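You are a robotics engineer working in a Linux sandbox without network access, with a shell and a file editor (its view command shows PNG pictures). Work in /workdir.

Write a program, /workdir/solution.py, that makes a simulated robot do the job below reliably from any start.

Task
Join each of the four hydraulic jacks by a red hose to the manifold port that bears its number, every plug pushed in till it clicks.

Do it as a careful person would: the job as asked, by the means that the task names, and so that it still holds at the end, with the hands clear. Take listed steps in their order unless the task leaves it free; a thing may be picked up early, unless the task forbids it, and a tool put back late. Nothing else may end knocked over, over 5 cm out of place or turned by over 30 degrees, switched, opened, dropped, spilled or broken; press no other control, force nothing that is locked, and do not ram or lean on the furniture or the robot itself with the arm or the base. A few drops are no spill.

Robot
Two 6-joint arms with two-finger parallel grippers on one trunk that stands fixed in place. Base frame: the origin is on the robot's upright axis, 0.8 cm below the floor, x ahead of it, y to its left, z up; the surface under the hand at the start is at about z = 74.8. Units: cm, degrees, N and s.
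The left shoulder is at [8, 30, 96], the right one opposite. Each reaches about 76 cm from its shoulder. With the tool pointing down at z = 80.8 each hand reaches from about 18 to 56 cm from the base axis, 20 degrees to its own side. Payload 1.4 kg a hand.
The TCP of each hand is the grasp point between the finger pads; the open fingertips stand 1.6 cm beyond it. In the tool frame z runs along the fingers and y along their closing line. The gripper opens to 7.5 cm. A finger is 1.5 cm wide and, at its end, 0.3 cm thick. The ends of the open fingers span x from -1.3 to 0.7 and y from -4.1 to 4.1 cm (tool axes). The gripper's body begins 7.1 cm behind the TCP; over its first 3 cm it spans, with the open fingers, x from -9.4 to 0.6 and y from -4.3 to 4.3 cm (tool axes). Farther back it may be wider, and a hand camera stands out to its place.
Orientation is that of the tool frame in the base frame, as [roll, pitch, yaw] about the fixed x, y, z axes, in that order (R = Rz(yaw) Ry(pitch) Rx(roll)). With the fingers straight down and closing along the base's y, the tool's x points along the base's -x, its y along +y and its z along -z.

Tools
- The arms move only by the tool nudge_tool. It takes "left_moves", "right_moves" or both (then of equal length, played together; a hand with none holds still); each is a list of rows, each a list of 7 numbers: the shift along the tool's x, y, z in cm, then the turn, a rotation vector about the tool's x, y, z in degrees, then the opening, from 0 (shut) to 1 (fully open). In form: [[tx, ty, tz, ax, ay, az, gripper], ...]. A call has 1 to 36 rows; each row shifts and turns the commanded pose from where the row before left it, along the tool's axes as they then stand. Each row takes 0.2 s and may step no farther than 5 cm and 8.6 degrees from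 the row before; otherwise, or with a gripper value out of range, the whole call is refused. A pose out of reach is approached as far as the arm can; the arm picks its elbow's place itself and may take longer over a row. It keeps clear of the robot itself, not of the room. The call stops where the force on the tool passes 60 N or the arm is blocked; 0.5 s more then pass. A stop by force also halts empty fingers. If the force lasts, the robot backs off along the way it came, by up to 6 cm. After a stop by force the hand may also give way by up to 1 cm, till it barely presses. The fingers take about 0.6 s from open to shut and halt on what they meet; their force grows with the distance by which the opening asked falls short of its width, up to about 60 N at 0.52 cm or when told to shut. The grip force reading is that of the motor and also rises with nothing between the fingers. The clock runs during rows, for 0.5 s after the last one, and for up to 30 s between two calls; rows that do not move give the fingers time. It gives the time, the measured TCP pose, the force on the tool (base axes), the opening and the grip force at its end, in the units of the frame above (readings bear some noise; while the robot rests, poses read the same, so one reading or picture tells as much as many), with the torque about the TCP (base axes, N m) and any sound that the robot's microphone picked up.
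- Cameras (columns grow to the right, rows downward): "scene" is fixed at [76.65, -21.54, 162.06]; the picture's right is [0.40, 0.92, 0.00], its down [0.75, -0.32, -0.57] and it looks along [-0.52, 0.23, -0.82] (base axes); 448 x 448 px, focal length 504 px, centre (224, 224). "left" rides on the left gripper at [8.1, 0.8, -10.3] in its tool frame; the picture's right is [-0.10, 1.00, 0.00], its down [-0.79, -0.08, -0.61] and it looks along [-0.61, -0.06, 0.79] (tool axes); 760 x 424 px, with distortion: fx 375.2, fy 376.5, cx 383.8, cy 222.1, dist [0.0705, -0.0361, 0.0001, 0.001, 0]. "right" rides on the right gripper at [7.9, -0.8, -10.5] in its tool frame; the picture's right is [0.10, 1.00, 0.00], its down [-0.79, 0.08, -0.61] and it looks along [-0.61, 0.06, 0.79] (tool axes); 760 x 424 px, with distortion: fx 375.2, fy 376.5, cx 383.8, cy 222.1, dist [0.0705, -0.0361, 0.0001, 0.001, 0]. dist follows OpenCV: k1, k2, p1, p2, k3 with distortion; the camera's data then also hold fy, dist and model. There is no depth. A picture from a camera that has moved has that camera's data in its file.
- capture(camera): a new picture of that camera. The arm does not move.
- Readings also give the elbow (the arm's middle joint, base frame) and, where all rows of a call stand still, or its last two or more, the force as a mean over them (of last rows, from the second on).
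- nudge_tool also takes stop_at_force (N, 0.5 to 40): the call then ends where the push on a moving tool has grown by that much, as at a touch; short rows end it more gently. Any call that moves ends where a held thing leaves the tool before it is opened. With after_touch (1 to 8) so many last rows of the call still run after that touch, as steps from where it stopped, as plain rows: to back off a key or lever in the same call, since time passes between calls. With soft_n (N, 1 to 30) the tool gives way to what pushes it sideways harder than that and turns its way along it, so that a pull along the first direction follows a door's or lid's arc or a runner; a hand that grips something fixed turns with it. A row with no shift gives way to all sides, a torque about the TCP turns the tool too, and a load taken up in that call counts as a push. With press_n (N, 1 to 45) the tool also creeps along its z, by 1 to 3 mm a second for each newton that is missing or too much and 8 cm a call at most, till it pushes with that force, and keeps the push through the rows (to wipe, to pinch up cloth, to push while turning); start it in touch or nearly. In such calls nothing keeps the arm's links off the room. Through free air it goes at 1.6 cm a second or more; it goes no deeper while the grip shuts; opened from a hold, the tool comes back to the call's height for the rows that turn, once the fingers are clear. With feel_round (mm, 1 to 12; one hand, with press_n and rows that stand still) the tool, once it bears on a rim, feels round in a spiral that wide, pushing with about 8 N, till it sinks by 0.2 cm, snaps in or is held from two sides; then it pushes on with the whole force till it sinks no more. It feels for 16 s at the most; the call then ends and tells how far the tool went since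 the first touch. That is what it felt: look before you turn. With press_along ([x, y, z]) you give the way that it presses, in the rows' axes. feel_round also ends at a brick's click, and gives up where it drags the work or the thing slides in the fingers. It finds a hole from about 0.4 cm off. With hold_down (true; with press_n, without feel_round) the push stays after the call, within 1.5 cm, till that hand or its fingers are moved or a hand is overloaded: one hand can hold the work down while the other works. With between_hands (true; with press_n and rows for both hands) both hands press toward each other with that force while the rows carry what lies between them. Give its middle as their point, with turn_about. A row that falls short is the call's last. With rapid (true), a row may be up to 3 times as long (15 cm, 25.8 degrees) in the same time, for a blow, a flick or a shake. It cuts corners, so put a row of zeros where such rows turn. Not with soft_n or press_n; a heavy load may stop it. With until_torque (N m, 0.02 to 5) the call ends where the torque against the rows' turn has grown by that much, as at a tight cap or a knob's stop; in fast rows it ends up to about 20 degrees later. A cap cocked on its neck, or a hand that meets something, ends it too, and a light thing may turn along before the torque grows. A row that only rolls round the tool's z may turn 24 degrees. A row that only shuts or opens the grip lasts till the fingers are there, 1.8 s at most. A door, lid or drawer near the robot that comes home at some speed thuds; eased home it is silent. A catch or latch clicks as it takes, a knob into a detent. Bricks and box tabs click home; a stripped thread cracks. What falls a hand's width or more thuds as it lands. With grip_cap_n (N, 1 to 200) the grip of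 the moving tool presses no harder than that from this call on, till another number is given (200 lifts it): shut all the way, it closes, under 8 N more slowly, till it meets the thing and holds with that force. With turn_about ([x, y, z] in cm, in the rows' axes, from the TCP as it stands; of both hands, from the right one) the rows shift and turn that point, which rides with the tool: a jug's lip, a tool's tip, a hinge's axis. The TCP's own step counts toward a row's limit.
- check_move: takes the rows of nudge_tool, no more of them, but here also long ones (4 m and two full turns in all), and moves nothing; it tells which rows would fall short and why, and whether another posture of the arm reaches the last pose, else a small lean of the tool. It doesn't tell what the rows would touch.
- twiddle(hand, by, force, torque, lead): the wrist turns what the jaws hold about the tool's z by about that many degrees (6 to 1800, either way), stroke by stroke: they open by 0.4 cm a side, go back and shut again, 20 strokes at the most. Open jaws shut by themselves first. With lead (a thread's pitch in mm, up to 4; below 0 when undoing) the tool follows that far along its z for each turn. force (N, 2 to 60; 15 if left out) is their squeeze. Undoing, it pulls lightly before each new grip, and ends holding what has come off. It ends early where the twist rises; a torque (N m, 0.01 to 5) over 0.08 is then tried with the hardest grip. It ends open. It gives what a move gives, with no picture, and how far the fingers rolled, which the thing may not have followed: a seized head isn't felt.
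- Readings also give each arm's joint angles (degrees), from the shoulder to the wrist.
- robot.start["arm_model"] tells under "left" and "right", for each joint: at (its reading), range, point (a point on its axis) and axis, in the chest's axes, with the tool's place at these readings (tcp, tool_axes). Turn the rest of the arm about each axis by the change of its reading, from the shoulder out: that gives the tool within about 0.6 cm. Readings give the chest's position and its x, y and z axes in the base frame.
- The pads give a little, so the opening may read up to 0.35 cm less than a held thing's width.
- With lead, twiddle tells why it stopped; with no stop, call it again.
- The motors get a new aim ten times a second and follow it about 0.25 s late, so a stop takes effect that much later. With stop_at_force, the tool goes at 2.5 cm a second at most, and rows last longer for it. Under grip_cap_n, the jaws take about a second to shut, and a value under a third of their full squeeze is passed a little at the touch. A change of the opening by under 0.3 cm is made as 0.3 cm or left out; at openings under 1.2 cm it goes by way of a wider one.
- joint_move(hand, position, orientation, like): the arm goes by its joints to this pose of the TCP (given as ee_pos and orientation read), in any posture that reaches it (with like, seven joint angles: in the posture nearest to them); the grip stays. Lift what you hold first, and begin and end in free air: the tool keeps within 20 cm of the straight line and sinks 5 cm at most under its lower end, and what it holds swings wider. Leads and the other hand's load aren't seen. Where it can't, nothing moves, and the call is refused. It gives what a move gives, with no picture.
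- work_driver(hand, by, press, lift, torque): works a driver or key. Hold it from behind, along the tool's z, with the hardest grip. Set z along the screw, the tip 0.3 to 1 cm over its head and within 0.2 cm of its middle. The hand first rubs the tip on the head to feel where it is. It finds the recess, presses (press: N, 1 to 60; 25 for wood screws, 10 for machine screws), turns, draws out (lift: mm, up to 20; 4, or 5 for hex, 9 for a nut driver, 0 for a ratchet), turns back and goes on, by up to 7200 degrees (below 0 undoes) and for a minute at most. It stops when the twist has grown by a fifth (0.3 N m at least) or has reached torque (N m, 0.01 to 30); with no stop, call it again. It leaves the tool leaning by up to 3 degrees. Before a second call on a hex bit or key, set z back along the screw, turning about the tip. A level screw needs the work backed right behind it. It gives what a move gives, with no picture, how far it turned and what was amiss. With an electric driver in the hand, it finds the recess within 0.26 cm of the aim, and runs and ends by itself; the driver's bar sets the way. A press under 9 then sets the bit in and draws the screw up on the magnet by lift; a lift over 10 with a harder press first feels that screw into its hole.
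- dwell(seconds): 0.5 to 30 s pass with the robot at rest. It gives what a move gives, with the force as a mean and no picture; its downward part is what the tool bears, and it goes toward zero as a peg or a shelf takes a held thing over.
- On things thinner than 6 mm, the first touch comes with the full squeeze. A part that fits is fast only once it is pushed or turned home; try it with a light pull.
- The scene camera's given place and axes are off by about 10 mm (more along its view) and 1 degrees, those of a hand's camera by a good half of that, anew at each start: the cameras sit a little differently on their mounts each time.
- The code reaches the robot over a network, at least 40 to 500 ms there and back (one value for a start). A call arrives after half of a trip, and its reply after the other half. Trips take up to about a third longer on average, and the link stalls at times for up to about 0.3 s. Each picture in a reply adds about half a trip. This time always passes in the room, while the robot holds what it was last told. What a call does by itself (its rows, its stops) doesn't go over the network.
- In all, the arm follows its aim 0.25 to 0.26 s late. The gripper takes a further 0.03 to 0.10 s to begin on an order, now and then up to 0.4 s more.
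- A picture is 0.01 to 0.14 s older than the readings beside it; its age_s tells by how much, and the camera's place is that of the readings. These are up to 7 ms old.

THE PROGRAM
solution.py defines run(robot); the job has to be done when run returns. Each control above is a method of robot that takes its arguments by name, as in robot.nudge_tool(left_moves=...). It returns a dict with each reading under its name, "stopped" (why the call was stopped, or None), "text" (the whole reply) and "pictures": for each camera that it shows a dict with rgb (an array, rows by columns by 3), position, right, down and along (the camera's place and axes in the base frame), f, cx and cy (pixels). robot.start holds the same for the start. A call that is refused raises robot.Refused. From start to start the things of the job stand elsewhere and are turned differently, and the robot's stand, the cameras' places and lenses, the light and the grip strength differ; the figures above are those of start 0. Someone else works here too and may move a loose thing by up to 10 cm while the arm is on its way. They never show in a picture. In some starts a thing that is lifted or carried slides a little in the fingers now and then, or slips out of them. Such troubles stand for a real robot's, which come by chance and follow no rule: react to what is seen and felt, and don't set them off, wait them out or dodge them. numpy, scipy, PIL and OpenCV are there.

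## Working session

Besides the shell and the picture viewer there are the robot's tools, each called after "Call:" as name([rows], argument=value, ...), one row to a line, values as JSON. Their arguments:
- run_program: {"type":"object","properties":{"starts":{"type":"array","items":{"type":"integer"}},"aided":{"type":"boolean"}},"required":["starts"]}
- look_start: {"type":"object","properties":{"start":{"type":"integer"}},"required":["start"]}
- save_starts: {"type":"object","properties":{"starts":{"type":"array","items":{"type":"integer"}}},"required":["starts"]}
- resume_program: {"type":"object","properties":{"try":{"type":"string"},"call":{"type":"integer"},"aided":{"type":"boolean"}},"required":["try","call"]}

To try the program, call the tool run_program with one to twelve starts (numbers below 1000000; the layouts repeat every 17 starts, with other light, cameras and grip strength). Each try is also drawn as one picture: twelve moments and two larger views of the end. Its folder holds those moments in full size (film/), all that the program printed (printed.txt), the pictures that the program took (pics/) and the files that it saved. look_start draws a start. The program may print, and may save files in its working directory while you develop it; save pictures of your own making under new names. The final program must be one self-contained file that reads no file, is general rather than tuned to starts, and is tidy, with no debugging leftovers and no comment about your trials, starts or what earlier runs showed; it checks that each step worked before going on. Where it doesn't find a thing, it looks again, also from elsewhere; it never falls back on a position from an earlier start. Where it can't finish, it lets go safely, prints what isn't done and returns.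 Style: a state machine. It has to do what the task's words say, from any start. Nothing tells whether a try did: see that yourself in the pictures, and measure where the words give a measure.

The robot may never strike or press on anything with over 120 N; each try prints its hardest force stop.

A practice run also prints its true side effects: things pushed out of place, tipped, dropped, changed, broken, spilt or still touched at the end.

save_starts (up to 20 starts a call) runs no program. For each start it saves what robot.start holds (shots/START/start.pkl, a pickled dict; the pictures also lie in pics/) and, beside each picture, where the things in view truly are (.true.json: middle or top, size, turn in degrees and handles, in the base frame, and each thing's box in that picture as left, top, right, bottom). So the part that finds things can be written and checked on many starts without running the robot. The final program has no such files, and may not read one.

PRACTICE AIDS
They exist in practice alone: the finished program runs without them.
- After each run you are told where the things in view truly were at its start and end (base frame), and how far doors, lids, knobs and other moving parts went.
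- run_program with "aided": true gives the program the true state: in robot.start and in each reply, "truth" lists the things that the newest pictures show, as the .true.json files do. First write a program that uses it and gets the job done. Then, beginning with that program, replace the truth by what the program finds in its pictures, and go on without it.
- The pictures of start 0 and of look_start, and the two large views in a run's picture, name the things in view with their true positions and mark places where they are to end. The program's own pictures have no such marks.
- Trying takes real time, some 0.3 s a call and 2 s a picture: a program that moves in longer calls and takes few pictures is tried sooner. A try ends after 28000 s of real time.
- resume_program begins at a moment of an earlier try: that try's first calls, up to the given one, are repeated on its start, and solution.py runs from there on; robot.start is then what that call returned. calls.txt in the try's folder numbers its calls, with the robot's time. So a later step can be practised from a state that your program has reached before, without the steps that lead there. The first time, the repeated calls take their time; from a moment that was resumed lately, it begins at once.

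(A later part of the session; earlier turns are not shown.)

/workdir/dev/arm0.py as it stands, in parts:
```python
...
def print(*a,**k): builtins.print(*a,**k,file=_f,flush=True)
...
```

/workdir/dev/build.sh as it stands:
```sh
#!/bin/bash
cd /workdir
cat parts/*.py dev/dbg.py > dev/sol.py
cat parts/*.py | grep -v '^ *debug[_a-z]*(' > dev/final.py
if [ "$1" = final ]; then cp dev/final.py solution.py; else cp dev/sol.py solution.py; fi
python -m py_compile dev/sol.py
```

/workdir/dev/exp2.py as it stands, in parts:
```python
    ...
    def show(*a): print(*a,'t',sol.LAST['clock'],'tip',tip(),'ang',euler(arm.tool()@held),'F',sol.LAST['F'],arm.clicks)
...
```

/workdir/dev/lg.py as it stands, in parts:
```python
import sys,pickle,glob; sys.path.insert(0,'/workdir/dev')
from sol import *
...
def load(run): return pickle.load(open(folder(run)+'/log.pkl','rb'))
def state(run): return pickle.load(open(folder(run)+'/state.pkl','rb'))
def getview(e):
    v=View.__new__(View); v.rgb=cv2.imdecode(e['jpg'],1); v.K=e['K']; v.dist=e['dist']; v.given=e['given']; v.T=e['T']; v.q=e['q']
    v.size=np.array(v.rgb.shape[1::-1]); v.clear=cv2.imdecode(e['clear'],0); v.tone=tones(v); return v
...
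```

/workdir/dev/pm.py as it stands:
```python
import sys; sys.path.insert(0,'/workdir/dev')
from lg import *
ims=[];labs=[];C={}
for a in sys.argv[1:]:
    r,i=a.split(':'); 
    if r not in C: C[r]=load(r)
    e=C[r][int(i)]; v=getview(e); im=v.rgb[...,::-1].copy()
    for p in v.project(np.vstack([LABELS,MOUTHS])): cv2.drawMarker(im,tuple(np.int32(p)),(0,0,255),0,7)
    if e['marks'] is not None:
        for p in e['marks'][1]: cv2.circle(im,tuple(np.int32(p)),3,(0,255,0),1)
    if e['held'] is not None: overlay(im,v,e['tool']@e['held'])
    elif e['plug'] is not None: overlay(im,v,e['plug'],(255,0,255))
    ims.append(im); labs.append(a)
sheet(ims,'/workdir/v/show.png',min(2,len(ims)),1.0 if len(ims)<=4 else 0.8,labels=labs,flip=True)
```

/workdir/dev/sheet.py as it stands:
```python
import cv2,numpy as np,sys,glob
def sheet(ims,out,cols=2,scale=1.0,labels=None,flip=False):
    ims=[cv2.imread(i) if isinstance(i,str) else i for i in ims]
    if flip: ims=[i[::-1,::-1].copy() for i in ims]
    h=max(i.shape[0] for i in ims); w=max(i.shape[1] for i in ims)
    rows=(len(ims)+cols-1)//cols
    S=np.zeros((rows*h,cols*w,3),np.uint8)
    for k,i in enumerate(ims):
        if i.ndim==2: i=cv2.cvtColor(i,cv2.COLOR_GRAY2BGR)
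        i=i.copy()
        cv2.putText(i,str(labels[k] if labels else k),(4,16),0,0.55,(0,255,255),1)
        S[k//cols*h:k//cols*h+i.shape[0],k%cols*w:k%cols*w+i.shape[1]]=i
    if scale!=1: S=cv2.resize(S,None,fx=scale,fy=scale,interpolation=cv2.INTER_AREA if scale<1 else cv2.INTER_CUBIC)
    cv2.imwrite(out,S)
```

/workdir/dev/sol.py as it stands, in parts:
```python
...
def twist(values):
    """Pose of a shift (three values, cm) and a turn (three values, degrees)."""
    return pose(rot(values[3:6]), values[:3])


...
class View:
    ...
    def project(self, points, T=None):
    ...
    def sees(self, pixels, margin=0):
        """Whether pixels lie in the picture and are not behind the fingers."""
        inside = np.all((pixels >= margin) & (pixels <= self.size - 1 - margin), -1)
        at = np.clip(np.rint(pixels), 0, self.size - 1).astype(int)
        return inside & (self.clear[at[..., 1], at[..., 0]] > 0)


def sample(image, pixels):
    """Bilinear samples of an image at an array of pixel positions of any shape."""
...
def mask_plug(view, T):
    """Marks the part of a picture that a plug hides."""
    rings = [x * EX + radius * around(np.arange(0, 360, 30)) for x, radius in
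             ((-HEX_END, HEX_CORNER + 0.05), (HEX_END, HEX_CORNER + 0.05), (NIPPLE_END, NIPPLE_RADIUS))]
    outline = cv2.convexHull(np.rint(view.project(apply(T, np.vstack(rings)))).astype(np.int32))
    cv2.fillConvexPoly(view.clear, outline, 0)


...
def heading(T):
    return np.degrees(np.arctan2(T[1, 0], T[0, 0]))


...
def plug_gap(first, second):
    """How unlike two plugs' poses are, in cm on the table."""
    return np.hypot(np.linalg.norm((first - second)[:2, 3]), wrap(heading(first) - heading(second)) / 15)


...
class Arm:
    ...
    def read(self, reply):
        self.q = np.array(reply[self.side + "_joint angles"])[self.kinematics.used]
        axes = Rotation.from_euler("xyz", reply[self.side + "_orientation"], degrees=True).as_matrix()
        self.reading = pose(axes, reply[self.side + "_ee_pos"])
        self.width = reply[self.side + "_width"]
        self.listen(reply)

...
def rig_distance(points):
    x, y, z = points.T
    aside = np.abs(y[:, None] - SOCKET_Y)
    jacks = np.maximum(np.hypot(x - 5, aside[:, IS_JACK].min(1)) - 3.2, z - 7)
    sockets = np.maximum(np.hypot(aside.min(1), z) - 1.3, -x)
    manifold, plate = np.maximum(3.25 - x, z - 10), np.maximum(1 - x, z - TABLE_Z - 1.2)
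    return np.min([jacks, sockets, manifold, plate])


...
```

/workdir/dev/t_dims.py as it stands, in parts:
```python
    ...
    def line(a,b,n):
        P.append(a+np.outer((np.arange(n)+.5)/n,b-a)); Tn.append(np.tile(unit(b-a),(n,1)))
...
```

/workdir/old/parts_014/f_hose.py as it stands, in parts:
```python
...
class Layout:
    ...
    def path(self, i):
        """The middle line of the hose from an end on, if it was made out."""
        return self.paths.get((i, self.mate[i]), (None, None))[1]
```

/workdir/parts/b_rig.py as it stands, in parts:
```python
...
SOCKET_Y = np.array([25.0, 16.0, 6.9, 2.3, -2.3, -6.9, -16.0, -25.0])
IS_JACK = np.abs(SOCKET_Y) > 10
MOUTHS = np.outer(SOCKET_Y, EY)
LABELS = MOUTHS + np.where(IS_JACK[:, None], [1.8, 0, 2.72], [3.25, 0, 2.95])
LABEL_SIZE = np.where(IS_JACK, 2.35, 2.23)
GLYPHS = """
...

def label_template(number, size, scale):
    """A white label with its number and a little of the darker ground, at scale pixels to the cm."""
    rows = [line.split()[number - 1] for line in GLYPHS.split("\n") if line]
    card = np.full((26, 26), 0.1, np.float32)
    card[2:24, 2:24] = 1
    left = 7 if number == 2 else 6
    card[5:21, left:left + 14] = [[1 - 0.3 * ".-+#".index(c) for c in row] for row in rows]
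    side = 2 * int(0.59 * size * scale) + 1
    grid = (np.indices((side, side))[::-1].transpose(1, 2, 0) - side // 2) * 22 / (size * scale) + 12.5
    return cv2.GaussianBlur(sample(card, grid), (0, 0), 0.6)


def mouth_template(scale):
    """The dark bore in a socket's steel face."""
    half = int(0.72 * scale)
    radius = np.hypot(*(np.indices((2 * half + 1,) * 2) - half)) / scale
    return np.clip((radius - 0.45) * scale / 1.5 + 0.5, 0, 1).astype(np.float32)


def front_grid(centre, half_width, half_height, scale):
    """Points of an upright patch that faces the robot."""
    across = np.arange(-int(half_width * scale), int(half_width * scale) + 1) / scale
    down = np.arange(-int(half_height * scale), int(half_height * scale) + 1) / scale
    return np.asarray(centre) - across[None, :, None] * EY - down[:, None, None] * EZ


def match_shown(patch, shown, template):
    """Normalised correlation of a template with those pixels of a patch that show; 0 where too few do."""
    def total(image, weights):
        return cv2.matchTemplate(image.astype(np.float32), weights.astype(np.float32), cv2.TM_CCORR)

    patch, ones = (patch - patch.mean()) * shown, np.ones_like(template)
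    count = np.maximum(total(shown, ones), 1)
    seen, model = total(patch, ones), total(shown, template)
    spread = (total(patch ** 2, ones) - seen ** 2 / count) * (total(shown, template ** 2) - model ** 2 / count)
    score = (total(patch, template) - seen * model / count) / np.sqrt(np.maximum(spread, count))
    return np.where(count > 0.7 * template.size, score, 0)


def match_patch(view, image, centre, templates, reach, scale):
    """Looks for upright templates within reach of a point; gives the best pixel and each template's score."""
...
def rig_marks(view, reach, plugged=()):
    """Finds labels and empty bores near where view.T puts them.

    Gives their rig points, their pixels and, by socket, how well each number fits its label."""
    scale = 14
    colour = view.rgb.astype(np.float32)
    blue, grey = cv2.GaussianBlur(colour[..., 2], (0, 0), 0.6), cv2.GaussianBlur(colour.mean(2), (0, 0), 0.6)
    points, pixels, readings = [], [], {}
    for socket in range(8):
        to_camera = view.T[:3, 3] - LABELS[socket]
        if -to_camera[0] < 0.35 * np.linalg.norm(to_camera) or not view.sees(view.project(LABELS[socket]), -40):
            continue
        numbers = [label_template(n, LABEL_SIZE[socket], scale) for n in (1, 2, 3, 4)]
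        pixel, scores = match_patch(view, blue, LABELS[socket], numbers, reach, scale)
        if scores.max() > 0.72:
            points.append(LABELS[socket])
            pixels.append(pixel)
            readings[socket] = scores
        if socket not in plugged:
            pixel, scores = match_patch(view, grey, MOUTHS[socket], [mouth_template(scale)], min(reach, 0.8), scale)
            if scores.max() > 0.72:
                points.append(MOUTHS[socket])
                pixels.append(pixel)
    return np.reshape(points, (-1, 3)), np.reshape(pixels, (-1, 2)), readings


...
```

View /workdir/v/show.png

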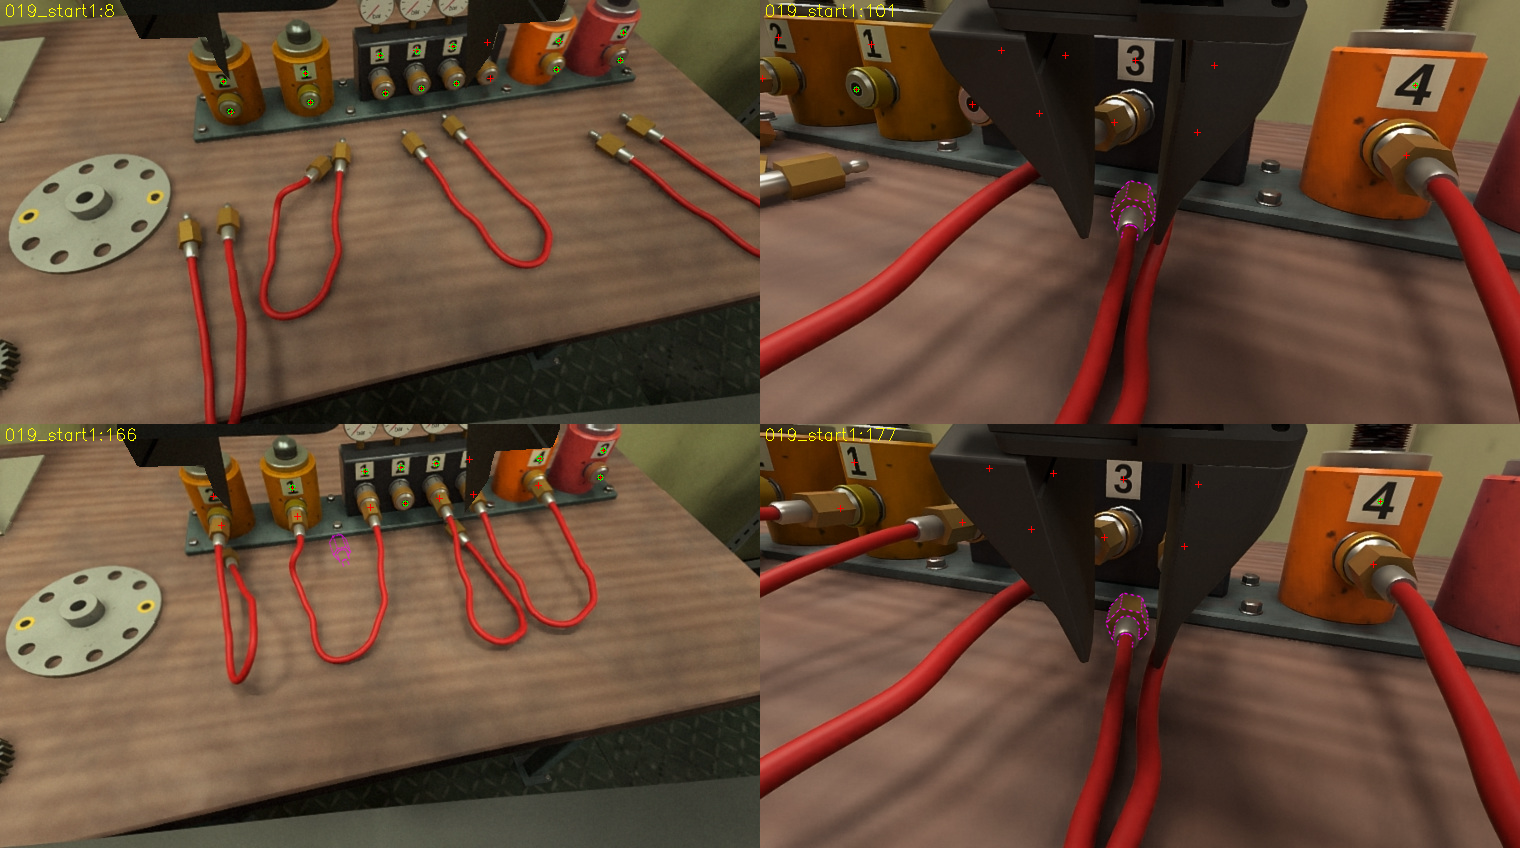

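```bash
cd /workdir && cat > dev/t_mate.py <<'E'
import sys; sys.path.insert(0,'/workdir/dev')
from lg import *
rows=[]
for r in sys.argv[1:]:
    Y=state(r)['layouts']
    for a,b in zip(Y,Y[1:]):
        new=b['seated']-a['seated']
        if len(new)!=1: continue
        s=new.pop()
        hb=[h for h in b['hoses'] if s in h['sockets'] and None in h['sockets']]
        if not hb: continue
        hb=hb[0]; m=hb['plugs'][hb['sockets'].index(None)]
        loose_b=[T for h in b['hoses'] if h is not hb for T,k in zip(h['plugs'],h['sockets']) if k is None]
        ha=[h for h in a['hoses'] if h['sockets']==[None,None]]
        if not ha: continue
        h=max(ha,key=lambda h:sum(min([plug_gap(T,U) for U in loose_b]+[5]) for T in h['plugs']))
        side=-1 if s in (0,1,4,5) else 1
        end=1 if side==1 else 0
        p0,m0=h['plugs'][end],h['plugs'][1-end]
        rows.append((side*(m0[1,3]-SOCKET_Y[s]),'%s s%d mate0 gap %5.1f x %5.1f hd %4.0f (own gap %4.1f) -> gap %5.1f x %5.1f hd %4.0f'%(r[-8:],s,side*(m0[1,3]-SOCKET_Y[s]),m0[0,3],side*heading(m0),side*(m0-p0)[1,3],side*(m[1,3]-SOCKET_Y[s]),m[0,3],side*heading(m))))
for _,t in sorted(rows): print(t)
E
python dev/t_mate.py $(ls runs | grep -E "^01[79]")
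```

```text
9_start3 s2 mate0 gap  -5.6 x -13.0 hd  -55 (own gap  3.6) -> gap  -1.3 x  -2.0 hd  -35
7_start0 s5 mate0 gap  -5.4 x -10.0 hd  -20 (own gap -3.2) -> gap  -0.6 x  -2.2 hd  -31
9_start2 s7 mate0 gap  -4.3 x  -3.9 hd  -32 (own gap  2.8) -> gap  -0.6 x  -2.2 hd  -28
9_start1 s6 mate0 gap  -2.8 x -10.6 hd   24 (own gap  5.6) -> gap   3.3 x  -2.4 hd  -11
9_start2 s2 mate0 gap  -1.5 x  -9.3 hd   26 (own gap 11.0) -> gap -14.4 x -11.0 hd  -52
9_start1 s0 mate0 gap  -1.3 x -12.4 hd   -4 (own gap  3.7) -> gap   8.9 x  -7.1 hd   35
7_start9 s5 mate0 gap  -1.2 x  -5.7 hd    0 (own gap  9.3) -> gap   5.1 x  -2.2 hd   -5
9_start1 s4 mate0 gap  -0.8 x  -3.7 hd  -15 (own gap  5.9) -> gap   2.2 x  -2.1 hd  -22
9_start3 s0 mate0 gap   1.6 x -10.2 hd   22 (own gap  5.7) -> gap   8.0 x  -2.3 hd   10
7_start0 s2 mate0 gap   1.6 x  -2.7 hd   -5 (own gap  7.0) -> gap   5.0 x  -2.4 hd   -2
7_start9 s0 mate0 gap   1.7 x  -5.7 hd    6 (own gap  6.0) -> gap   5.6 x  -2.0 hd    3
7_start0 s0 mate0 gap   1.8 x  -6.5 hd  -13 (own gap  5.8) -> gap   3.9 x  -2.4 hd   -7
_start12 s5 mate0 gap   1.8 x -11.4 hd   -5 (own gap  5.7) -> gap   4.5 x  -2.2 hd   -9
9_start1 s1 mate0 gap   2.6 x  -5.6 hd   14 (own gap  2.8) -> gap   4.7 x  -2.3 hd   -5
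_start12 s7 mate0 gap   2.7 x  -9.7 hd   -5 (own gap 10.3) -> gap   5.1 x  -2.2 hd   -1
_start12 s7 mate0 gap   2.8 x  -9.7 hd   -4 (own gap 10.4) -> gap   5.2 x  -2.0 hd   -1
9_start4 s2 mate0 gap   3.6 x  -9.9 hd   -2 (own gap  6.0) -> gap   5.7 x  -2.7 hd    2
9_start2 s0 mate0 gap   3.6 x  -5.7 hd   -1 (own gap  6.0) -> gap   5.2 x  -2.2 hd    1
9_start4 s5 mate0 gap   4.8 x  -8.1 hd   17 (own gap  5.7) -> gap   8.0 x  -3.2 hd   14
7_start5 s7 mate0 gap   5.6 x -12.3 hd   30 (own gap  9.9) -> gap   8.5 x  -3.2 hd   15
9_start5 s7 mate0 gap   5.6 x -12.2 hd   31 (own gap  9.8) -> gap   8.2 x  -3.3 hd   16
_start12 s0 mate0 gap   6.1 x  -2.3 hd    4 (own gap  6.2) -> gap   7.2 x  -3.2 hd    9
_start12 s2 mate0 gap   6.4 x -10.7 hd  -14 (own gap  5.8) -> gap   8.7 x  -2.9 hd   16
_start12 s2 mate0 gap   6.4 x -10.7 hd  -17 (own gap  5.9) -> gap   8.5 x  -3.1 hd   14
7_start9 s2 mate0 gap   6.5 x -10.8 hd   -1 (own gap  4.5) -> gap   9.7 x  -2.8 hd   12
7_start9 s7 mate0 gap   7.0 x  -5.5 hd  -35 (own gap  5.9) -> gap   7.8 x  -2.4 hd    8
9_start4 s0 mate0 gap   8.0 x  -9.4 hd  -13 (own gap  5.9) -> gap   9.3 x  -5.6 hd   27
7_start0 s7 mate0 gap   9.8 x  -8.9 hd  -16 (own gap  6.9) -> gap   9.1 x  -7.9 hd   51
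7_start5 s2 mate0 gap  11.2 x  -6.1 hd    1 (own gap  6.0) -> gap  12.1 x  -5.0 hd   17
9_start5 s2 mate0 gap  11.2 x  -6.1 hd    1 (own gap  6.0) -> gap  12.1 x  -5.0 hd   17
9_start5 s6 mate0 gap  11.3 x  -7.4 hd  -10 (own gap 10.5) -> gap  11.1 x  -6.8 hd   32
9_start3 s5 mate0 gap  11.6 x  -7.0 hd    9 (own gap  9.2) -> gap  11.8 x  -5.5 hd   11
9_start5 s3 mate0 gap  11.7 x -14.7 hd   13 (own gap 11.2) -> gap  13.7 x -12.0 hd   57
_start12 s6 mate0 gap  13.1 x -10.8 hd   49 (own gap  4.2) -> gap  14.0 x  -9.9 hd   50
7_start5 s3 mate0 gap  19.7 x -11.1 hd  -14 (own gap 11.4) -> gap  17.8 x -10.5 hd   56
9_start2 s6 mate0 gap  21.4 x  -9.2 hd   26 (own gap  5.4) -> gap  18.9 x  -9.9 hd   56
_start12 s3 mate0 gap  24.9 x  -8.1 hd    0 (own gap  7.2) -> gap  15.6 x -10.3 hd   53
9_start4 s4 mate0 gap  27.2 x -21.4 hd   82 (own gap  6.7) -> gap  20.6 x -18.6 hd   86
9_start3 s4 mate0 gap  28.5 x  -6.1 hd   -3 (own gap  6.1) -> gap  17.8 x  -9.3 hd   54
```

```bash
cd /workdir && cat > dev/cut.sh <<'E'
#!/bin/bash
# run from to
awk -v a=$2 -v b=$3 '$1>=a && $1<=b' /workdir/runs/$1/log.txt | sed -E 's/ c[0-9]+ / /; s/ +/ /g; s/\[ /[/g; s/ \]/]/g' | cut -c1-${4:-135}
E
chmod +x dev/cut.sh; dev/cut.sh 019_start5 392 415; echo; dev/cut.sh 019_start12 100 114; echo;  dev/cut.sh 019_start12 148 170; echo; dev/cut.sh 019_start2 180 200; echo; dev/cut.sh 019_start3 110 129
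```

```text
 392 v113 push 19 () kept 19 click 0
 392 v114 held q 0.89 n 0 tip [0.77 0.36 0.02] ang [0.67 0.39 0.53] H [1.41 -0.01 -0.76] tilt 27.8 w 2.06
 394 v114 push 19 (28,) kept 19 click 0
 394 v115 held q 0.91 n 0 tip [0.86 0.3 0.03] ang [0.35 0.03 0.11] H [1.46 -0.02 -0.8] tilt 27.1 w 2.06
 396 v115 push 19 (34,) kept 19 click 0
 396 v116 held q 0.96 n 0 tip [0.91 0.34 0.01] ang [0.5 -0.64 0.42] H [1.45 -0.02 -0.83] tilt 25.6 w 2.06
 397 v116 !! left ['stopped in row 4 (left hand): the arm was blocked; the commanded pose is now the measured '] F [-3.5, 3.9, 0.0]
 397 v116 push 19 (33, 33) kept 0 click 0
 397 v117 held q 0.98 n 0 tip [0.07 1.07 -0.37] ang [-1.74 -5.07 -0.55] H [1.17 0. -0.93] tilt 17.5 w 2.09
 403 v118 held q 0.96 n 0 tip [-1.03 -0.37 0.64] ang [-7.15 -3.19 0.4] H [1.1 0. -0.94] tilt 15.8 w 2.06
 403 v118 == recover left 3
 411 v118 down [0.01 -0.12 0.23]
 415 v118 SETBACK the plug was not held well
 415 v118 == survey left 3

 102 v24 lying q 0.87 3 [-9.86 -2.73 -3.88] [0.57 0.72 45.83]
 104 v25 lying q 0.92 2 [-9.85 -2.74 -3.87] [0.6 0.38 46.07]
 104 v25 miss [-0.07 -0.04]
 106 v25 down [0.13 0.05 0.3]
 108 v25 down [0.03 0.14 0.29]
 110 v25 !! right ['stopped in row 5 (right hand): the held thing left the tool; the commanded pose is now the'] F [0.2, -0.4, -1.2]
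 110 v25 == recover right 5
 114 v25 SETBACK the plug slipped out of the fingers
 114 v25 == survey right 5

 149 v36 held q 0.96 n 5 tip [-0.34 -0.02 0.13] ang [-0.21 -0.15 -0.1] H [1.27 0.01 -0.87] tilt 29.6 w 2.06
 150 v37 held q 0.96 n 5 tip [-0.45 0.04 -0.07] ang [0.51 -0.09 0.41] H [1.38 0. -0.92] tilt 29.0 w 2.06
 150 v37 == push left 0
 152 v38 held q 0.89 n 5 tip [0.27 0.02 -0.01] ang [0.39 0.39 -0.25] H [1.24 0.01 -0.86] tilt 29.2 w 2.06
 153 v38 push 3 () kept 3 click 0
 153 v39 held q 0.94 n 5 tip [0.5 0.03 0.01] ang [-0.01 0.69 -0.79] H [1.24 0.01 -0.87] tilt 28.8 w 2.06
 155 v39 push 7 () kept 7 click 0
 155 v40 held q 0.94 n 5 tip [0.84 0.05 0.13] ang [-0.99 -1.34 -0.48] H [1.34 0.02 -0.9] tilt 26.9 w 2.06
 156 v40 push 11 () kept 11 click 0
 156 v41 held q 0.98 n 4 tip [1.17 0.02 0.04] ang [-1.93 -1.15 -0.55] H [1.25 0.01 -0.9] tilt 26.3 w 2.06
 157 v41 push 15 () kept 15 click 0
 157 v42 held q 0.91 n 4 tip [1.18 0.04 0.1] ang [-0.43 -3.31 0.07] H [1.08 0.02 -0.89] tilt 22.9 w 2.06
 163 v43 held q 1.0 n 4 tip [0.82 0.05 0.03] ang [0.87 2.95 0.29] H [1.36 0.01 -0.96] tilt 30.8 w 2.06
 163 v43 MISS 0
 163 v43 == align left 0
 165 v44 held q 0.91 n 5 tip [0.82 0.03 0.02] ang [0.58 3.52 0.11] H [1.77 0.01 -1.18] tilt 38.7 w 2.06
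 166 v44 !! left ['stopped in row 2 (left hand): the held thing left the tool; the commanded pose is now the '] F [-0.3, 0.1, 0.4]
 166 v44 == recover left 0
 170 v44 SETBACK the plug slipped out of the fingers
 170 v44 == survey left 0

 182 v45 down [0.11 0.1 0.16]
 185 v46 held q 0.93 n 3 tip [-1.81 17.62 -0.66] ang [7.62 0.85 0.67] H [1.11 -0.01 -0.81] tilt 36.7 w 2.07
 185 v46 == carry left 3
 188 v47 held q 0.71 n 6 tip [-3.38 0.41 1.09] ang [8.82 11.3 -2.37] H [0.52 -0.05 -0.99] tilt 47.0 w 2.07
 188 v47 == recover left 3
 197 v47 down [-0.07 0.19 -0.05]
 200 v47 SETBACK the plug was not held well
 200 v47 == survey left 3

 110 v25 lying q 0.95 2 [-5.29 -18.65 -3.92] [0.17 0.75 -10.79]
 110 v25 miss [-0.12 0.11]
 113 v25 down [0.05 -0.1 0.18]
 116 v26 held q 0.89 n 3 tip [-3.19 -3.14 -0.58] ang [-0.04 0.3 -10.67] H [1.33 0.01 -0.91] tilt 30.2 w 2.07
 116 v26 == carry right 6
 118 v27 held q 0.81 n 9 tip [-2.76 -0.32 2.93] ang [-0.68 -7.39 -1.56] H [1. -0.02 -0.74] tilt 22.6 w 2.07
 118 v27 == recover right 6
 125 v27 down [0.04 -0. -0.07]
 129 v27 SETBACK the plug was not held well
 129 v27 == survey right 6
```

```bash
cd /workdir && python dev/lay.py 019_start5:4,5,6,7,8,9,10,11 019_start2:1,2,6,7 019_start3:6,7,8 && cp v/show.png v/lay.png; python dev/pm.py 019_start5:114 019_start5:117; dev/cut.sh 019_start5 415 700 150| grep -E "options|drag |pinched|down|SETB" | grep -v "== drag"
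```

```text
 415 v118 SETBACK the plug was not held well
 429 v120 options [(3, 'r', 43, 0, (0, 30)), (5, 'r', 50, 40, (0, 30)), (0, 'l', 116, 39, (0, 30))]
 442 v122 down [-0.09 0.07 0.19]
 478 v136 options [(5, 'r', 80, 39, (0, 30)), (0, 'l', 80, 42, (0, 30))]
 478 v136 drag right [-18.75 -12.95 -3.29] [-180. 30. -151.] to [-19.75 -9.95 -3.29] [0. 0. -26.07]
 492 v138 down [0.13 0.06 0.44]
 493 v138 down [0.13 0.05 0.39]
 496 v138 pinched 0.64
 501 v138 SETBACK a plug could not be pulled clear
 514 v140 options [(5, 'r', 48, 7, (0, 30)), (0, 'l', 51, 42, (-12, 30))]
 536 v143 down [0.71 0.53 0.83]
 537 v143 down [0.76 0.53 0.81]
 540 v143 SETBACK the fingers did not get down to the plug
 545 v144 options [(0, 'l', 48, 42, (0, 30)), (5, 'r', 44, 3, (0, 30))]
 552 v144 drag left [-15.52 11.1 -3.29] [-180. 30. -144.] to [-19.52 11.1 -3.29] [0. 0. -30.]
 570 v148 down [0.03 -0.11 0.45]
 571 v148 down [0.08 -0.06 0.43]
 574 v148 pinched 0.61
 579 v148 SETBACK a plug could not be pulled clear
 602 v151 options [(0, 'l', 49, 41, (0, 30)), (5, 'r', 46, 6, (0, 30))]
 609 v151 drag right [-17.15 10.5 -3.29] [180. 30. -120.] to [-24.15 16.5 -3.29] [0. 0. -30.]
 621 v154 down [-0.16 -0.13 0.52]
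 622 v154 down [-0.14 -0.17 0.51]
 624 v154 pinched 0.61
 630 v154 SETBACK a plug could not be pulled clear
 635 v155 options [(0, 'l', 10, 4, (-12, 30)), (5, 'r', 10, 3, (0, 30))]
 649 v157 down [0.05 -0.08 0.27]
 686 v172 options [(5, 'r', 3, 2, (0, 30))]
 700 v174 down [0.3 0.36 0.52]
```

View /workdir/v/show.png

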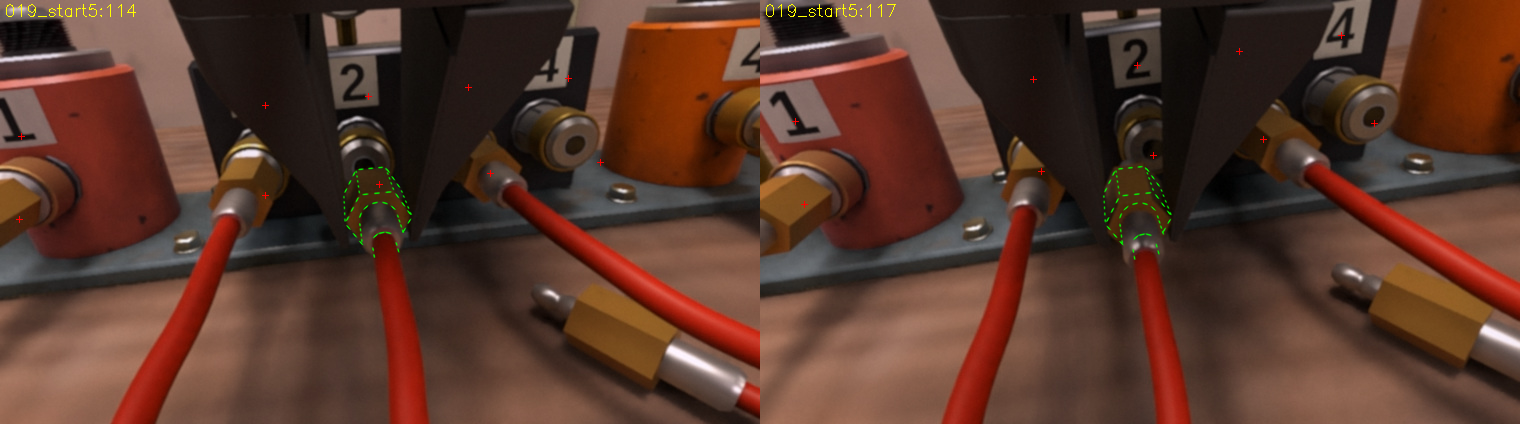

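View /workdir/v/lay.png

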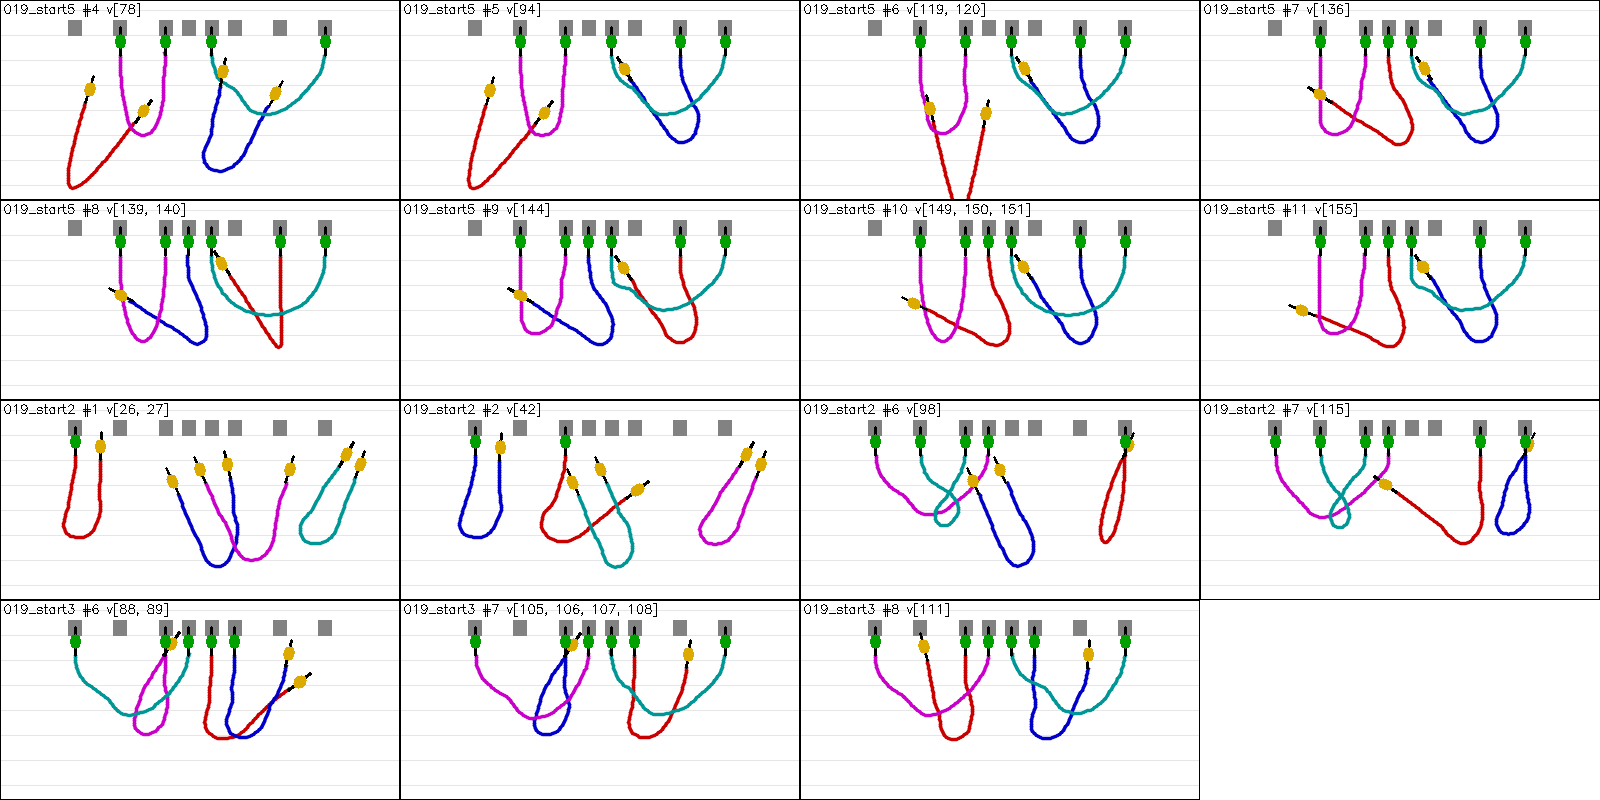

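```bash
cd /workdir && dev/cut.sh 019_start5 355 392 | grep -v push; python dev/pm.py 019_start5:98 019_start5:101 019_start5:106 019_start5:109; grep -c "held q" runs/019*/log.txt; grep -E "held q [0-9.]+ n [01] " runs/019*/log.txt | cut -d: -f1 | uniq -c
```

```text
 355 v95 lying q 0.97 4 [-15.31 10.64 -3.76] [-1.06 4.43 -36.84]
 356 v96 lying q 0.98 0 [-15.4 10.83 -3.66] [-1.44 4.56 -36.93]
 356 v96 miss [-0.18 0.15]
 360 v96 down [-0.12 0.04 0.05]
 363 v97 held q 0.87 n 1 tip [-13.69 6.91 -0.39] ang [-1.07 3.21 -36.44] H [1.57 -0.03 -0.83] tilt 28.1 w 2.06
 363 v97 == carry left 3
 366 v98 held q 0.83 n 3 tip [-2.61 0.41 2.38] ang [-0.48 -3.76 -0.73] H [1.55 -0.02 -0.8] tilt 23.9 w 2.06
 366 v98 == align left 3
 368 v99 held q 0.98 n 1 tip [-1.82 -0.14 -0.24] ang [-0.83 3.36 -0.11] H [1.51 -0.02 -0.81] tilt 27.7 w 2.06
 370 v100 held q 0.91 n 1 tip [-1.33 0.13 -0.27] ang [0.35 0.66 0.28] H [1.42 -0.01 -0.75] tilt 27.3 w 2.06
 371 v101 held q 0.91 n 2 tip [-0.35 -0.14 0.16] ang [-1.56 0.44 0.11] H [1.45 -0.02 -0.77] tilt 28.2 w 2.06
 373 v102 held q 0.94 n 0 tip [-0.46 -0.07 -0.12] ang [-0.58 -0. -0.29] H [1.41 -0.01 -0.75] tilt 28.0 w 2.06
 375 v103 held q 0.96 n 0 tip [-0.49 0.22 -0.2] ang [-0.52 0.14 0.54] H [1.42 -0.01 -0.75] tilt 27.9 w 2.06
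 376 v104 held q 0.85 n 2 tip [-0.23 -0.13 0.32] ang [-0.86 0.33 -0.03] H [1.42 -0.01 -0.74] tilt 28.5 w 2.06
 378 v105 held q 0.96 n 0 tip [-0.49 0.16 -0.19] ang [-0.58 -0.01 0.18] H [1.42 -0.01 -0.75] tilt 27.9 w 2.06
 379 v106 held q 0.96 n 0 tip [-0.5 -0.15 0.15] ang [-1.2 0.12 -0.01] H [1.42 -0.01 -0.75] tilt 28.2 w 2.06
 381 v107 held q 0.89 n 0 tip [0.1 -0.11 0.09] ang [-0.6 -0.05 -0.25] H [1.41 -0.01 -0.74] tilt 27.8 w 2.06
 383 v108 held q 0.91 n 0 tip [0.09 -0.06 0.01] ang [-0.78 0.65 -0.34] H [1.4 -0.01 -0.74] tilt 28.0 w 2.06
 384 v109 held q 0.94 n 0 tip [0.13 -0.01 -0.21] ang [-0.55 0.97 0.01] H [1.4 -0.01 -0.74] tilt 28.1 w 2.06
 386 v110 held q 0.94 n 0 tip [0.24 0.01 -0.21] ang [-0.67 0.52 0.12] H [1.44 -0.01 -0.76] tilt 27.9 w 2.06
 388 v111 held q 0.91 n 0 tip [0.34 0.1 -0.11] ang [-0.39 0.51 0.36] H [1.4 -0.01 -0.74] tilt 28.0 w 2.06
 389 v112 held q 0.94 n 0 tip [0.47 0.17 -0.13] ang [-0.11 0.64 0.44] H [1.38 -0.01 -0.73] tilt 28.2 w 2.06
 391 v113 held q 0.91 n 0 tip [0.62 0.27 -0.02] ang [0.08 0.52 0.33] H [1.41 -0.01 -0.75] tilt 28.0 w 2.06
 392 v114 held q 0.89 n 0 tip [0.77 0.36 0.02] ang [0.67 0.39 0.53] H [1.41 -0.01 -0.76] tilt 27.8 w 2.06
runs/019_start1/log.txt:92
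runs/019_start12/log.txt:133
runs/019_start2/log.txt:100
runs/019_start3/log.txt:90
runs/019_start4/log.txt:88
runs/019_start5/log.txt:123
      1 runs/019_start1/log.txt
      4 runs/019_start4/log.txt
     21 runs/019_start5/log.txt
```

View /workdir/v/show.png

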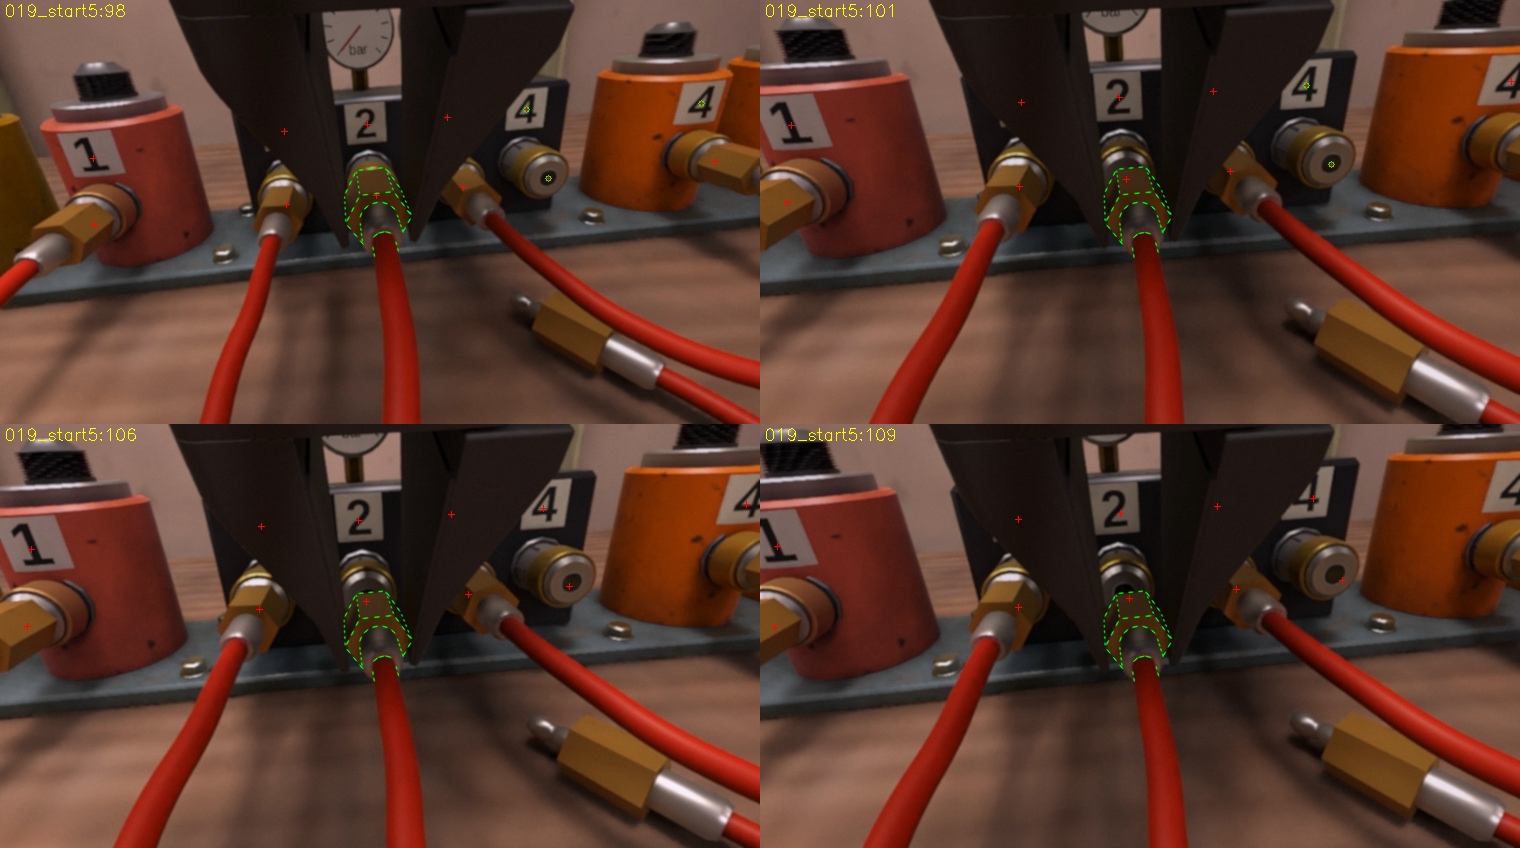

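```bash
cd /workdir && python - <<'E'
import sys; sys.path.insert(0,'dev')
from lg import *
from PIL import Image
L=load('019_start5'); rows=[]
for i in (98,106):
    e=L[i]; v=getview(e); print(e['x'][12:18])
    blue=cv2.GaussianBlur(v.rgb[...,2].astype(np.float32),(0,0),0.6); row=[]
    for s,n in ((1,1),(3,2),(5,4),(6,4)):
        T=[label_template(k,LABEL_SIZE[s],14) for k in (1,2,3,4)]
        print(i,s,match_patch(v,blue,LABELS[s],T,1.8,14),match_patch(v,blue,LABELS[s],T,0.5,14))
        px=v.project(front_grid(LABELS[s],2,2,14)); p=sample(blue,px); sh=v.sees(px,1)
        im=np.dstack([p,p,np.where(sh,p,255)]); t=np.zeros_like(p); h=T[0].shape[0]//2; t[28-h:29+h,28-h:29+h]=T[n-1]*200
        row+=[im,np.dstack([t]*3)]
    rows.append(np.hstack(row))
Image.fromarray(cv2.resize(np.vstack(rows).astype(np.uint8),None,fx=3,fy=3)).save('v/show.png')
E
```

```text
[ 0.07 -0.13  1.07  0.38  0.27  0.21]
98 1 (array([668.49, 268.29]), array([0.71, 0.62, 0.56, 0.47], dtype=float32)) (array([668.49, 268.29]), array([0.71, 0.62, 0.56, 0.47], dtype=float32))
98 3 (array([393.52, 298.99]), array([0.58, 0.72, 0.66, 0.53], dtype=float32)) (array([393.52, 298.99]), array([0.58, 0.72, 0.66, 0.53], dtype=float32))
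98 5 (array([233.23, 314.27]), array([0.74, 0.68, 0.75, 0.98], dtype=float32)) (array([233.23, 314.27]), array([0.74, 0.68, 0.75, 0.98], dtype=float32))
98 6 (array([ 58.92, 320.46]), array([0.63, 0.66, 0.71, 0.83], dtype=float32)) (array([ 58.92, 320.46]), array([0.63, 0.66, 0.71, 0.83], dtype=float32))
[ 0.07 -0.13  1.07  0.38  0.27  0.21]
106 1 (array([727.51, 302.53]), array([0.66, 0.58, 0.51, 0.42], dtype=float32)) (array([727.51, 302.53]), array([0.66, 0.58, 0.51, 0.42], dtype=float32))
106 3 (array([400.04, 328.66]), array([0.45, 0.61, 0.54, 0.41], dtype=float32)) (array([400.04, 328.66]), array([0.45, 0.61, 0.54, 0.41], dtype=float32))
106 5 (None, array([0., 0., 0., 0.], dtype=float32)) (None, array([0., 0., 0., 0.], dtype=float32))
106 6 (None, array([0., 0., 0., 0.], dtype=float32)) (None, array([0., 0., 0., 0.], dtype=float32))
```

View /workdir/v/show.png

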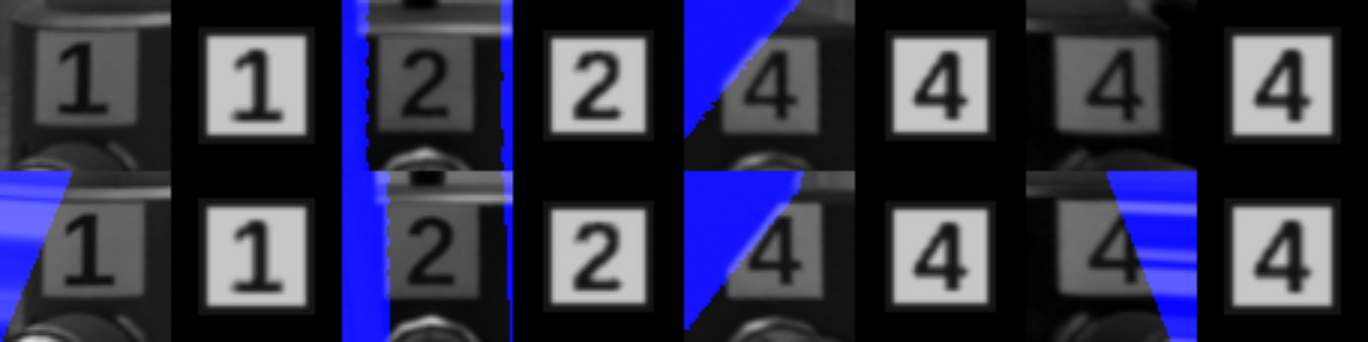

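```bash
cd /workdir && cat > dev/ed.py <<'E'
def sub(path,old,new,n=1):
    import glob
    if '/' not in path: path=glob.glob(f'/workdir/parts/{path}*')[0]
    s=open(path).read(); assert s.count(old)==n,(path,old,s.count(old)); open(path,'w').write(s.replace(old,new))
def between(path,first,last,new):
    import glob
    path=glob.glob(f'/workdir/parts/{path}*')[0]
    s=open(path).read(); i=s.index(first); j=s.index(last,i) if last else len(s); open(path,'w').write(s[:i]+new+s[j:])
E
cat > dev/t_lab.py <<'E'
import sys; sys.path.insert(0,'/workdir/dev')
from lg import *
for run in sys.argv[1:]:
    L=load(run); sc=[[],[]]; n=0; far=0; own=[]
    for e in L[8::3]:
        v=getview(e)
        if e['held'] is not None: mask_plug(v,e['tool']@e['held'])
        P,px,rd=rig_marks(v,1.8,range(8))
        for (s,r),p,q in zip(rd.items(),P,px):
            sc[int(IS_JACK[s])].append(r.max()); far+=r.argmax()+1!=[2,1,1,2,3,4,4,3][s] or np.linalg.norm(v.project(p)-q)>14
    print(run,'ports',len(sc[0]),np.percentile(sc[0],[5,25,50]),'jacks',len(sc[1]),np.percentile(sc[1],[5,25,50]),'bad',far)
E
R=$(ls runs | grep ^019); python dev/t_lab.py $R; python - <<'E'
import sys; sys.path.insert(0,'dev')
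from ed import *
between('b_rig','def label_template','def mouth_template','''def label_template(number, size, scale, bow=(0, 0)):
    """A white label with its number and a little of the darker ground, at scale pixels to the cm.

    On a round jack the label's sides seem shifted: by bow (right, down) at 1 cm from its middle."""
    rows = [line.split()[number - 1] for line in GLYPHS.split("\\n") if line]
    card = np.full((26, 26), 0.1, np.float32)
    card[2:24, 2:24] = 1
    left = 7 if number == 2 else 6
    card[5:21, left:left + 14] = [[1 - 0.3 * ".-+#".index(c) for c in row] for row in rows]
    side = 2 * int(0.59 * size * scale) + 1
    grid = (np.indices((side, side))[::-1].transpose(1, 2, 0) - side // 2) / scale
    return cv2.GaussianBlur(sample(card, (grid - grid[..., :1] ** 2 * bow) * 22 / size + 12.5), (0, 0), 0.6)


''')
sub('b_rig','''    """Normalised correlation of a template with those pixels of a patch that show; 0 where too few do."""''','''    """Normalised correlation of a template with those pixels of a patch that show; 0 where too few do.

    The template's top rows don't count, since the edge over a label may be lit or dark."""''')
sub('b_rig','''    patch, ones = (patch - patch.mean()) * shown, np.ones_like(template)
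''','''    patch, ones = (patch - patch.mean()) * shown, np.ones_like(template)
    ones[:len(ones) // 9] = 0
    template = template * ones
''')
sub('b_rig',"count > 0.7 * template.size","count > 0.62 * ones.sum()")
sub('b_rig',"        numbers = [label_template(n, LABEL_SIZE[socket], scale) for n in (1, 2, 3, 4)]\n",
"        bow = IS_JACK[socket] * np.clip(to_camera[1:] / to_camera[0], -1.4, 1.4) / (2 * JACK_RADIUS)\n        numbers = [label_template(n, LABEL_SIZE[socket], scale, bow) for n in (1, 2, 3, 4)]\n")
sub('b_rig',"MOUTHS = np.outer","JACK_RADIUS = 3.2\nMOUTHS = np.outer")
sub('b_rig',"[1.8, 0, 2.72]","[1.72, 0, 2.72]")
sub('g_space',".min(1)) - 3.2, z - 7)",".min(1)) - JACK_RADIUS, z - 7)")
E
bash dev/build.sh; echo; python dev/t_lab.py $R
```

```text
019_start1 ports 124 [0.76 0.9  0.94] jacks 105 [0.75 0.82 0.85] bad 0
019_start12 ports 124 [0.81 0.89 0.95] jacks 92 [0.74 0.79 0.83] bad 0
019_start2 ports 100 [0.77 0.85 0.93] jacks 79 [0.74 0.78 0.82] bad 0
019_start3 ports 93 [0.77 0.83 0.94] jacks 60 [0.74 0.79 0.84] bad 0
019_start4 ports 69 [0.81 0.88 0.93] jacks 65 [0.74 0.77 0.83] bad 0
019_start5 ports 91 [0.8  0.87 0.94] jacks 71 [0.74 0.77 0.84] bad 0

019_start1 ports 130 [0.94 0.96 0.97] jacks 132 [0.85 0.92 0.93] bad 0
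019_start12 ports 131 [0.95 0.98 0.98] jacks 109 [0.86 0.92 0.94] bad 0
019_start2 ports 107 [0.92 0.97 0.98] jacks 87 [0.84 0.9  0.94] bad 0
019_start3 ports 102 [0.96 0.97 0.98] jacks 88 [0.82 0.91 0.93] bad 0
019_start4 ports 80 [0.93 0.96 0.97] jacks 79 [0.83 0.9  0.93] bad 0
019_start5 ports 109 [0.91 0.96 0.97] jacks 97 [0.83 0.91 0.93] bad 2
```

```bash
cd /workdir && cat > dev/t_ba2.py <<'E'
import sys; sys.path.insert(0,'/workdir/dev')
from lg import *
from scipy.optimize import least_squares
from scipy.sparse import lil_matrix
ALL=np.vstack([LABELS,MOUTHS])
for run in sys.argv[1:]:
    L=load(run); obs=[]
    for i,e in enumerate(L[:90]):
        v=getview(e)
        if e['held'] is not None: mask_plug(v,e['tool']@e['held'])
        P,px,_=rig_marks(v,0.6,())
        if len(P)>=6: obs.append((v,cdist(P,ALL).argmin(1),px,e['side']=='left'))
    obs=obs[:36]
    def geo(g):
        P=ALL.copy(); P[:8][IS_JACK]+=[g[0],0,g[1]]; P[:8][~IS_JACK]+=[g[2],0,g[3]]; P[8:][~IS_JACK]+=[g[4],0,g[5]]
        P[:,1]+=np.tile([0,g[6],g[7],g[7]/3,-g[7]/3,-g[7],-g[6],0],2); return P
    def f(x):
        P=geo(x); r=[]
        for k,(v,idx,px,l) in enumerate(obs):
            c=v.K[:2,2]
            r.append((((v.project(P[idx],v.T@twist(x[10+6*k:16+6*k]))-c)*(1+x[8+l]/100)+c)-px).ravel()/0.3)
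        return np.concatenate(r)
    S=lil_matrix((sum(2*len(o[1]) for o in obs),10+6*len(obs))); a=0
    for k,o in enumerate(obs): b=a+2*len(o[1]); S[a:b,:10]=1; S[a:b,10+6*k:16+6*k]=1; a=b
    s=least_squares(f,np.zeros(10+6*len(obs)),loss='soft_l1',f_scale=1.5,max_nfev=60,jac_sparsity=S,diff_step=None,x_scale='jac',tr_options=dict(atol=1e-10,btol=1e-10))
    print(run,len(obs),s.x[:10],'med %.2f'%(np.median(np.abs(s.fun))*0.3))
E
python dev/t_ba2.py 019_start1 019_start12 019_start2 > /tmp/a & python dev/t_ba2.py 019_start3 019_start4 019_start5; wait; cat /tmp/a
```

```text
019_start3 36 [ 0.03  0.07 -0.03  0.01 -0.01  0.01 -0.   -0.    0.25  0.24] med 0.07
019_start4 27 [ 0.02  0.08 -0.03  0.01 -0.    0.    0.01  0.    0.11 -0.72] med 0.08
019_start5 36 [ 0.02  0.07 -0.   -0.    0.01  0.    0.    0.01  0.99  0.33] med 0.07
019_start1 36 [ 0.03  0.06 -0.03  0.01  0.01 -0.    0.   -0.   -0.56 -0.56] med 0.07
019_start12 36 [ 0.02  0.07 -0.03  0.01  0.   -0.    0.01  0.    0.06  0.22] med 0.06
019_start2 36 [ 0.01  0.09 -0.02  0.02  0.01  0.    0.02  0.01 -0.65  0.78] med 0.08
```

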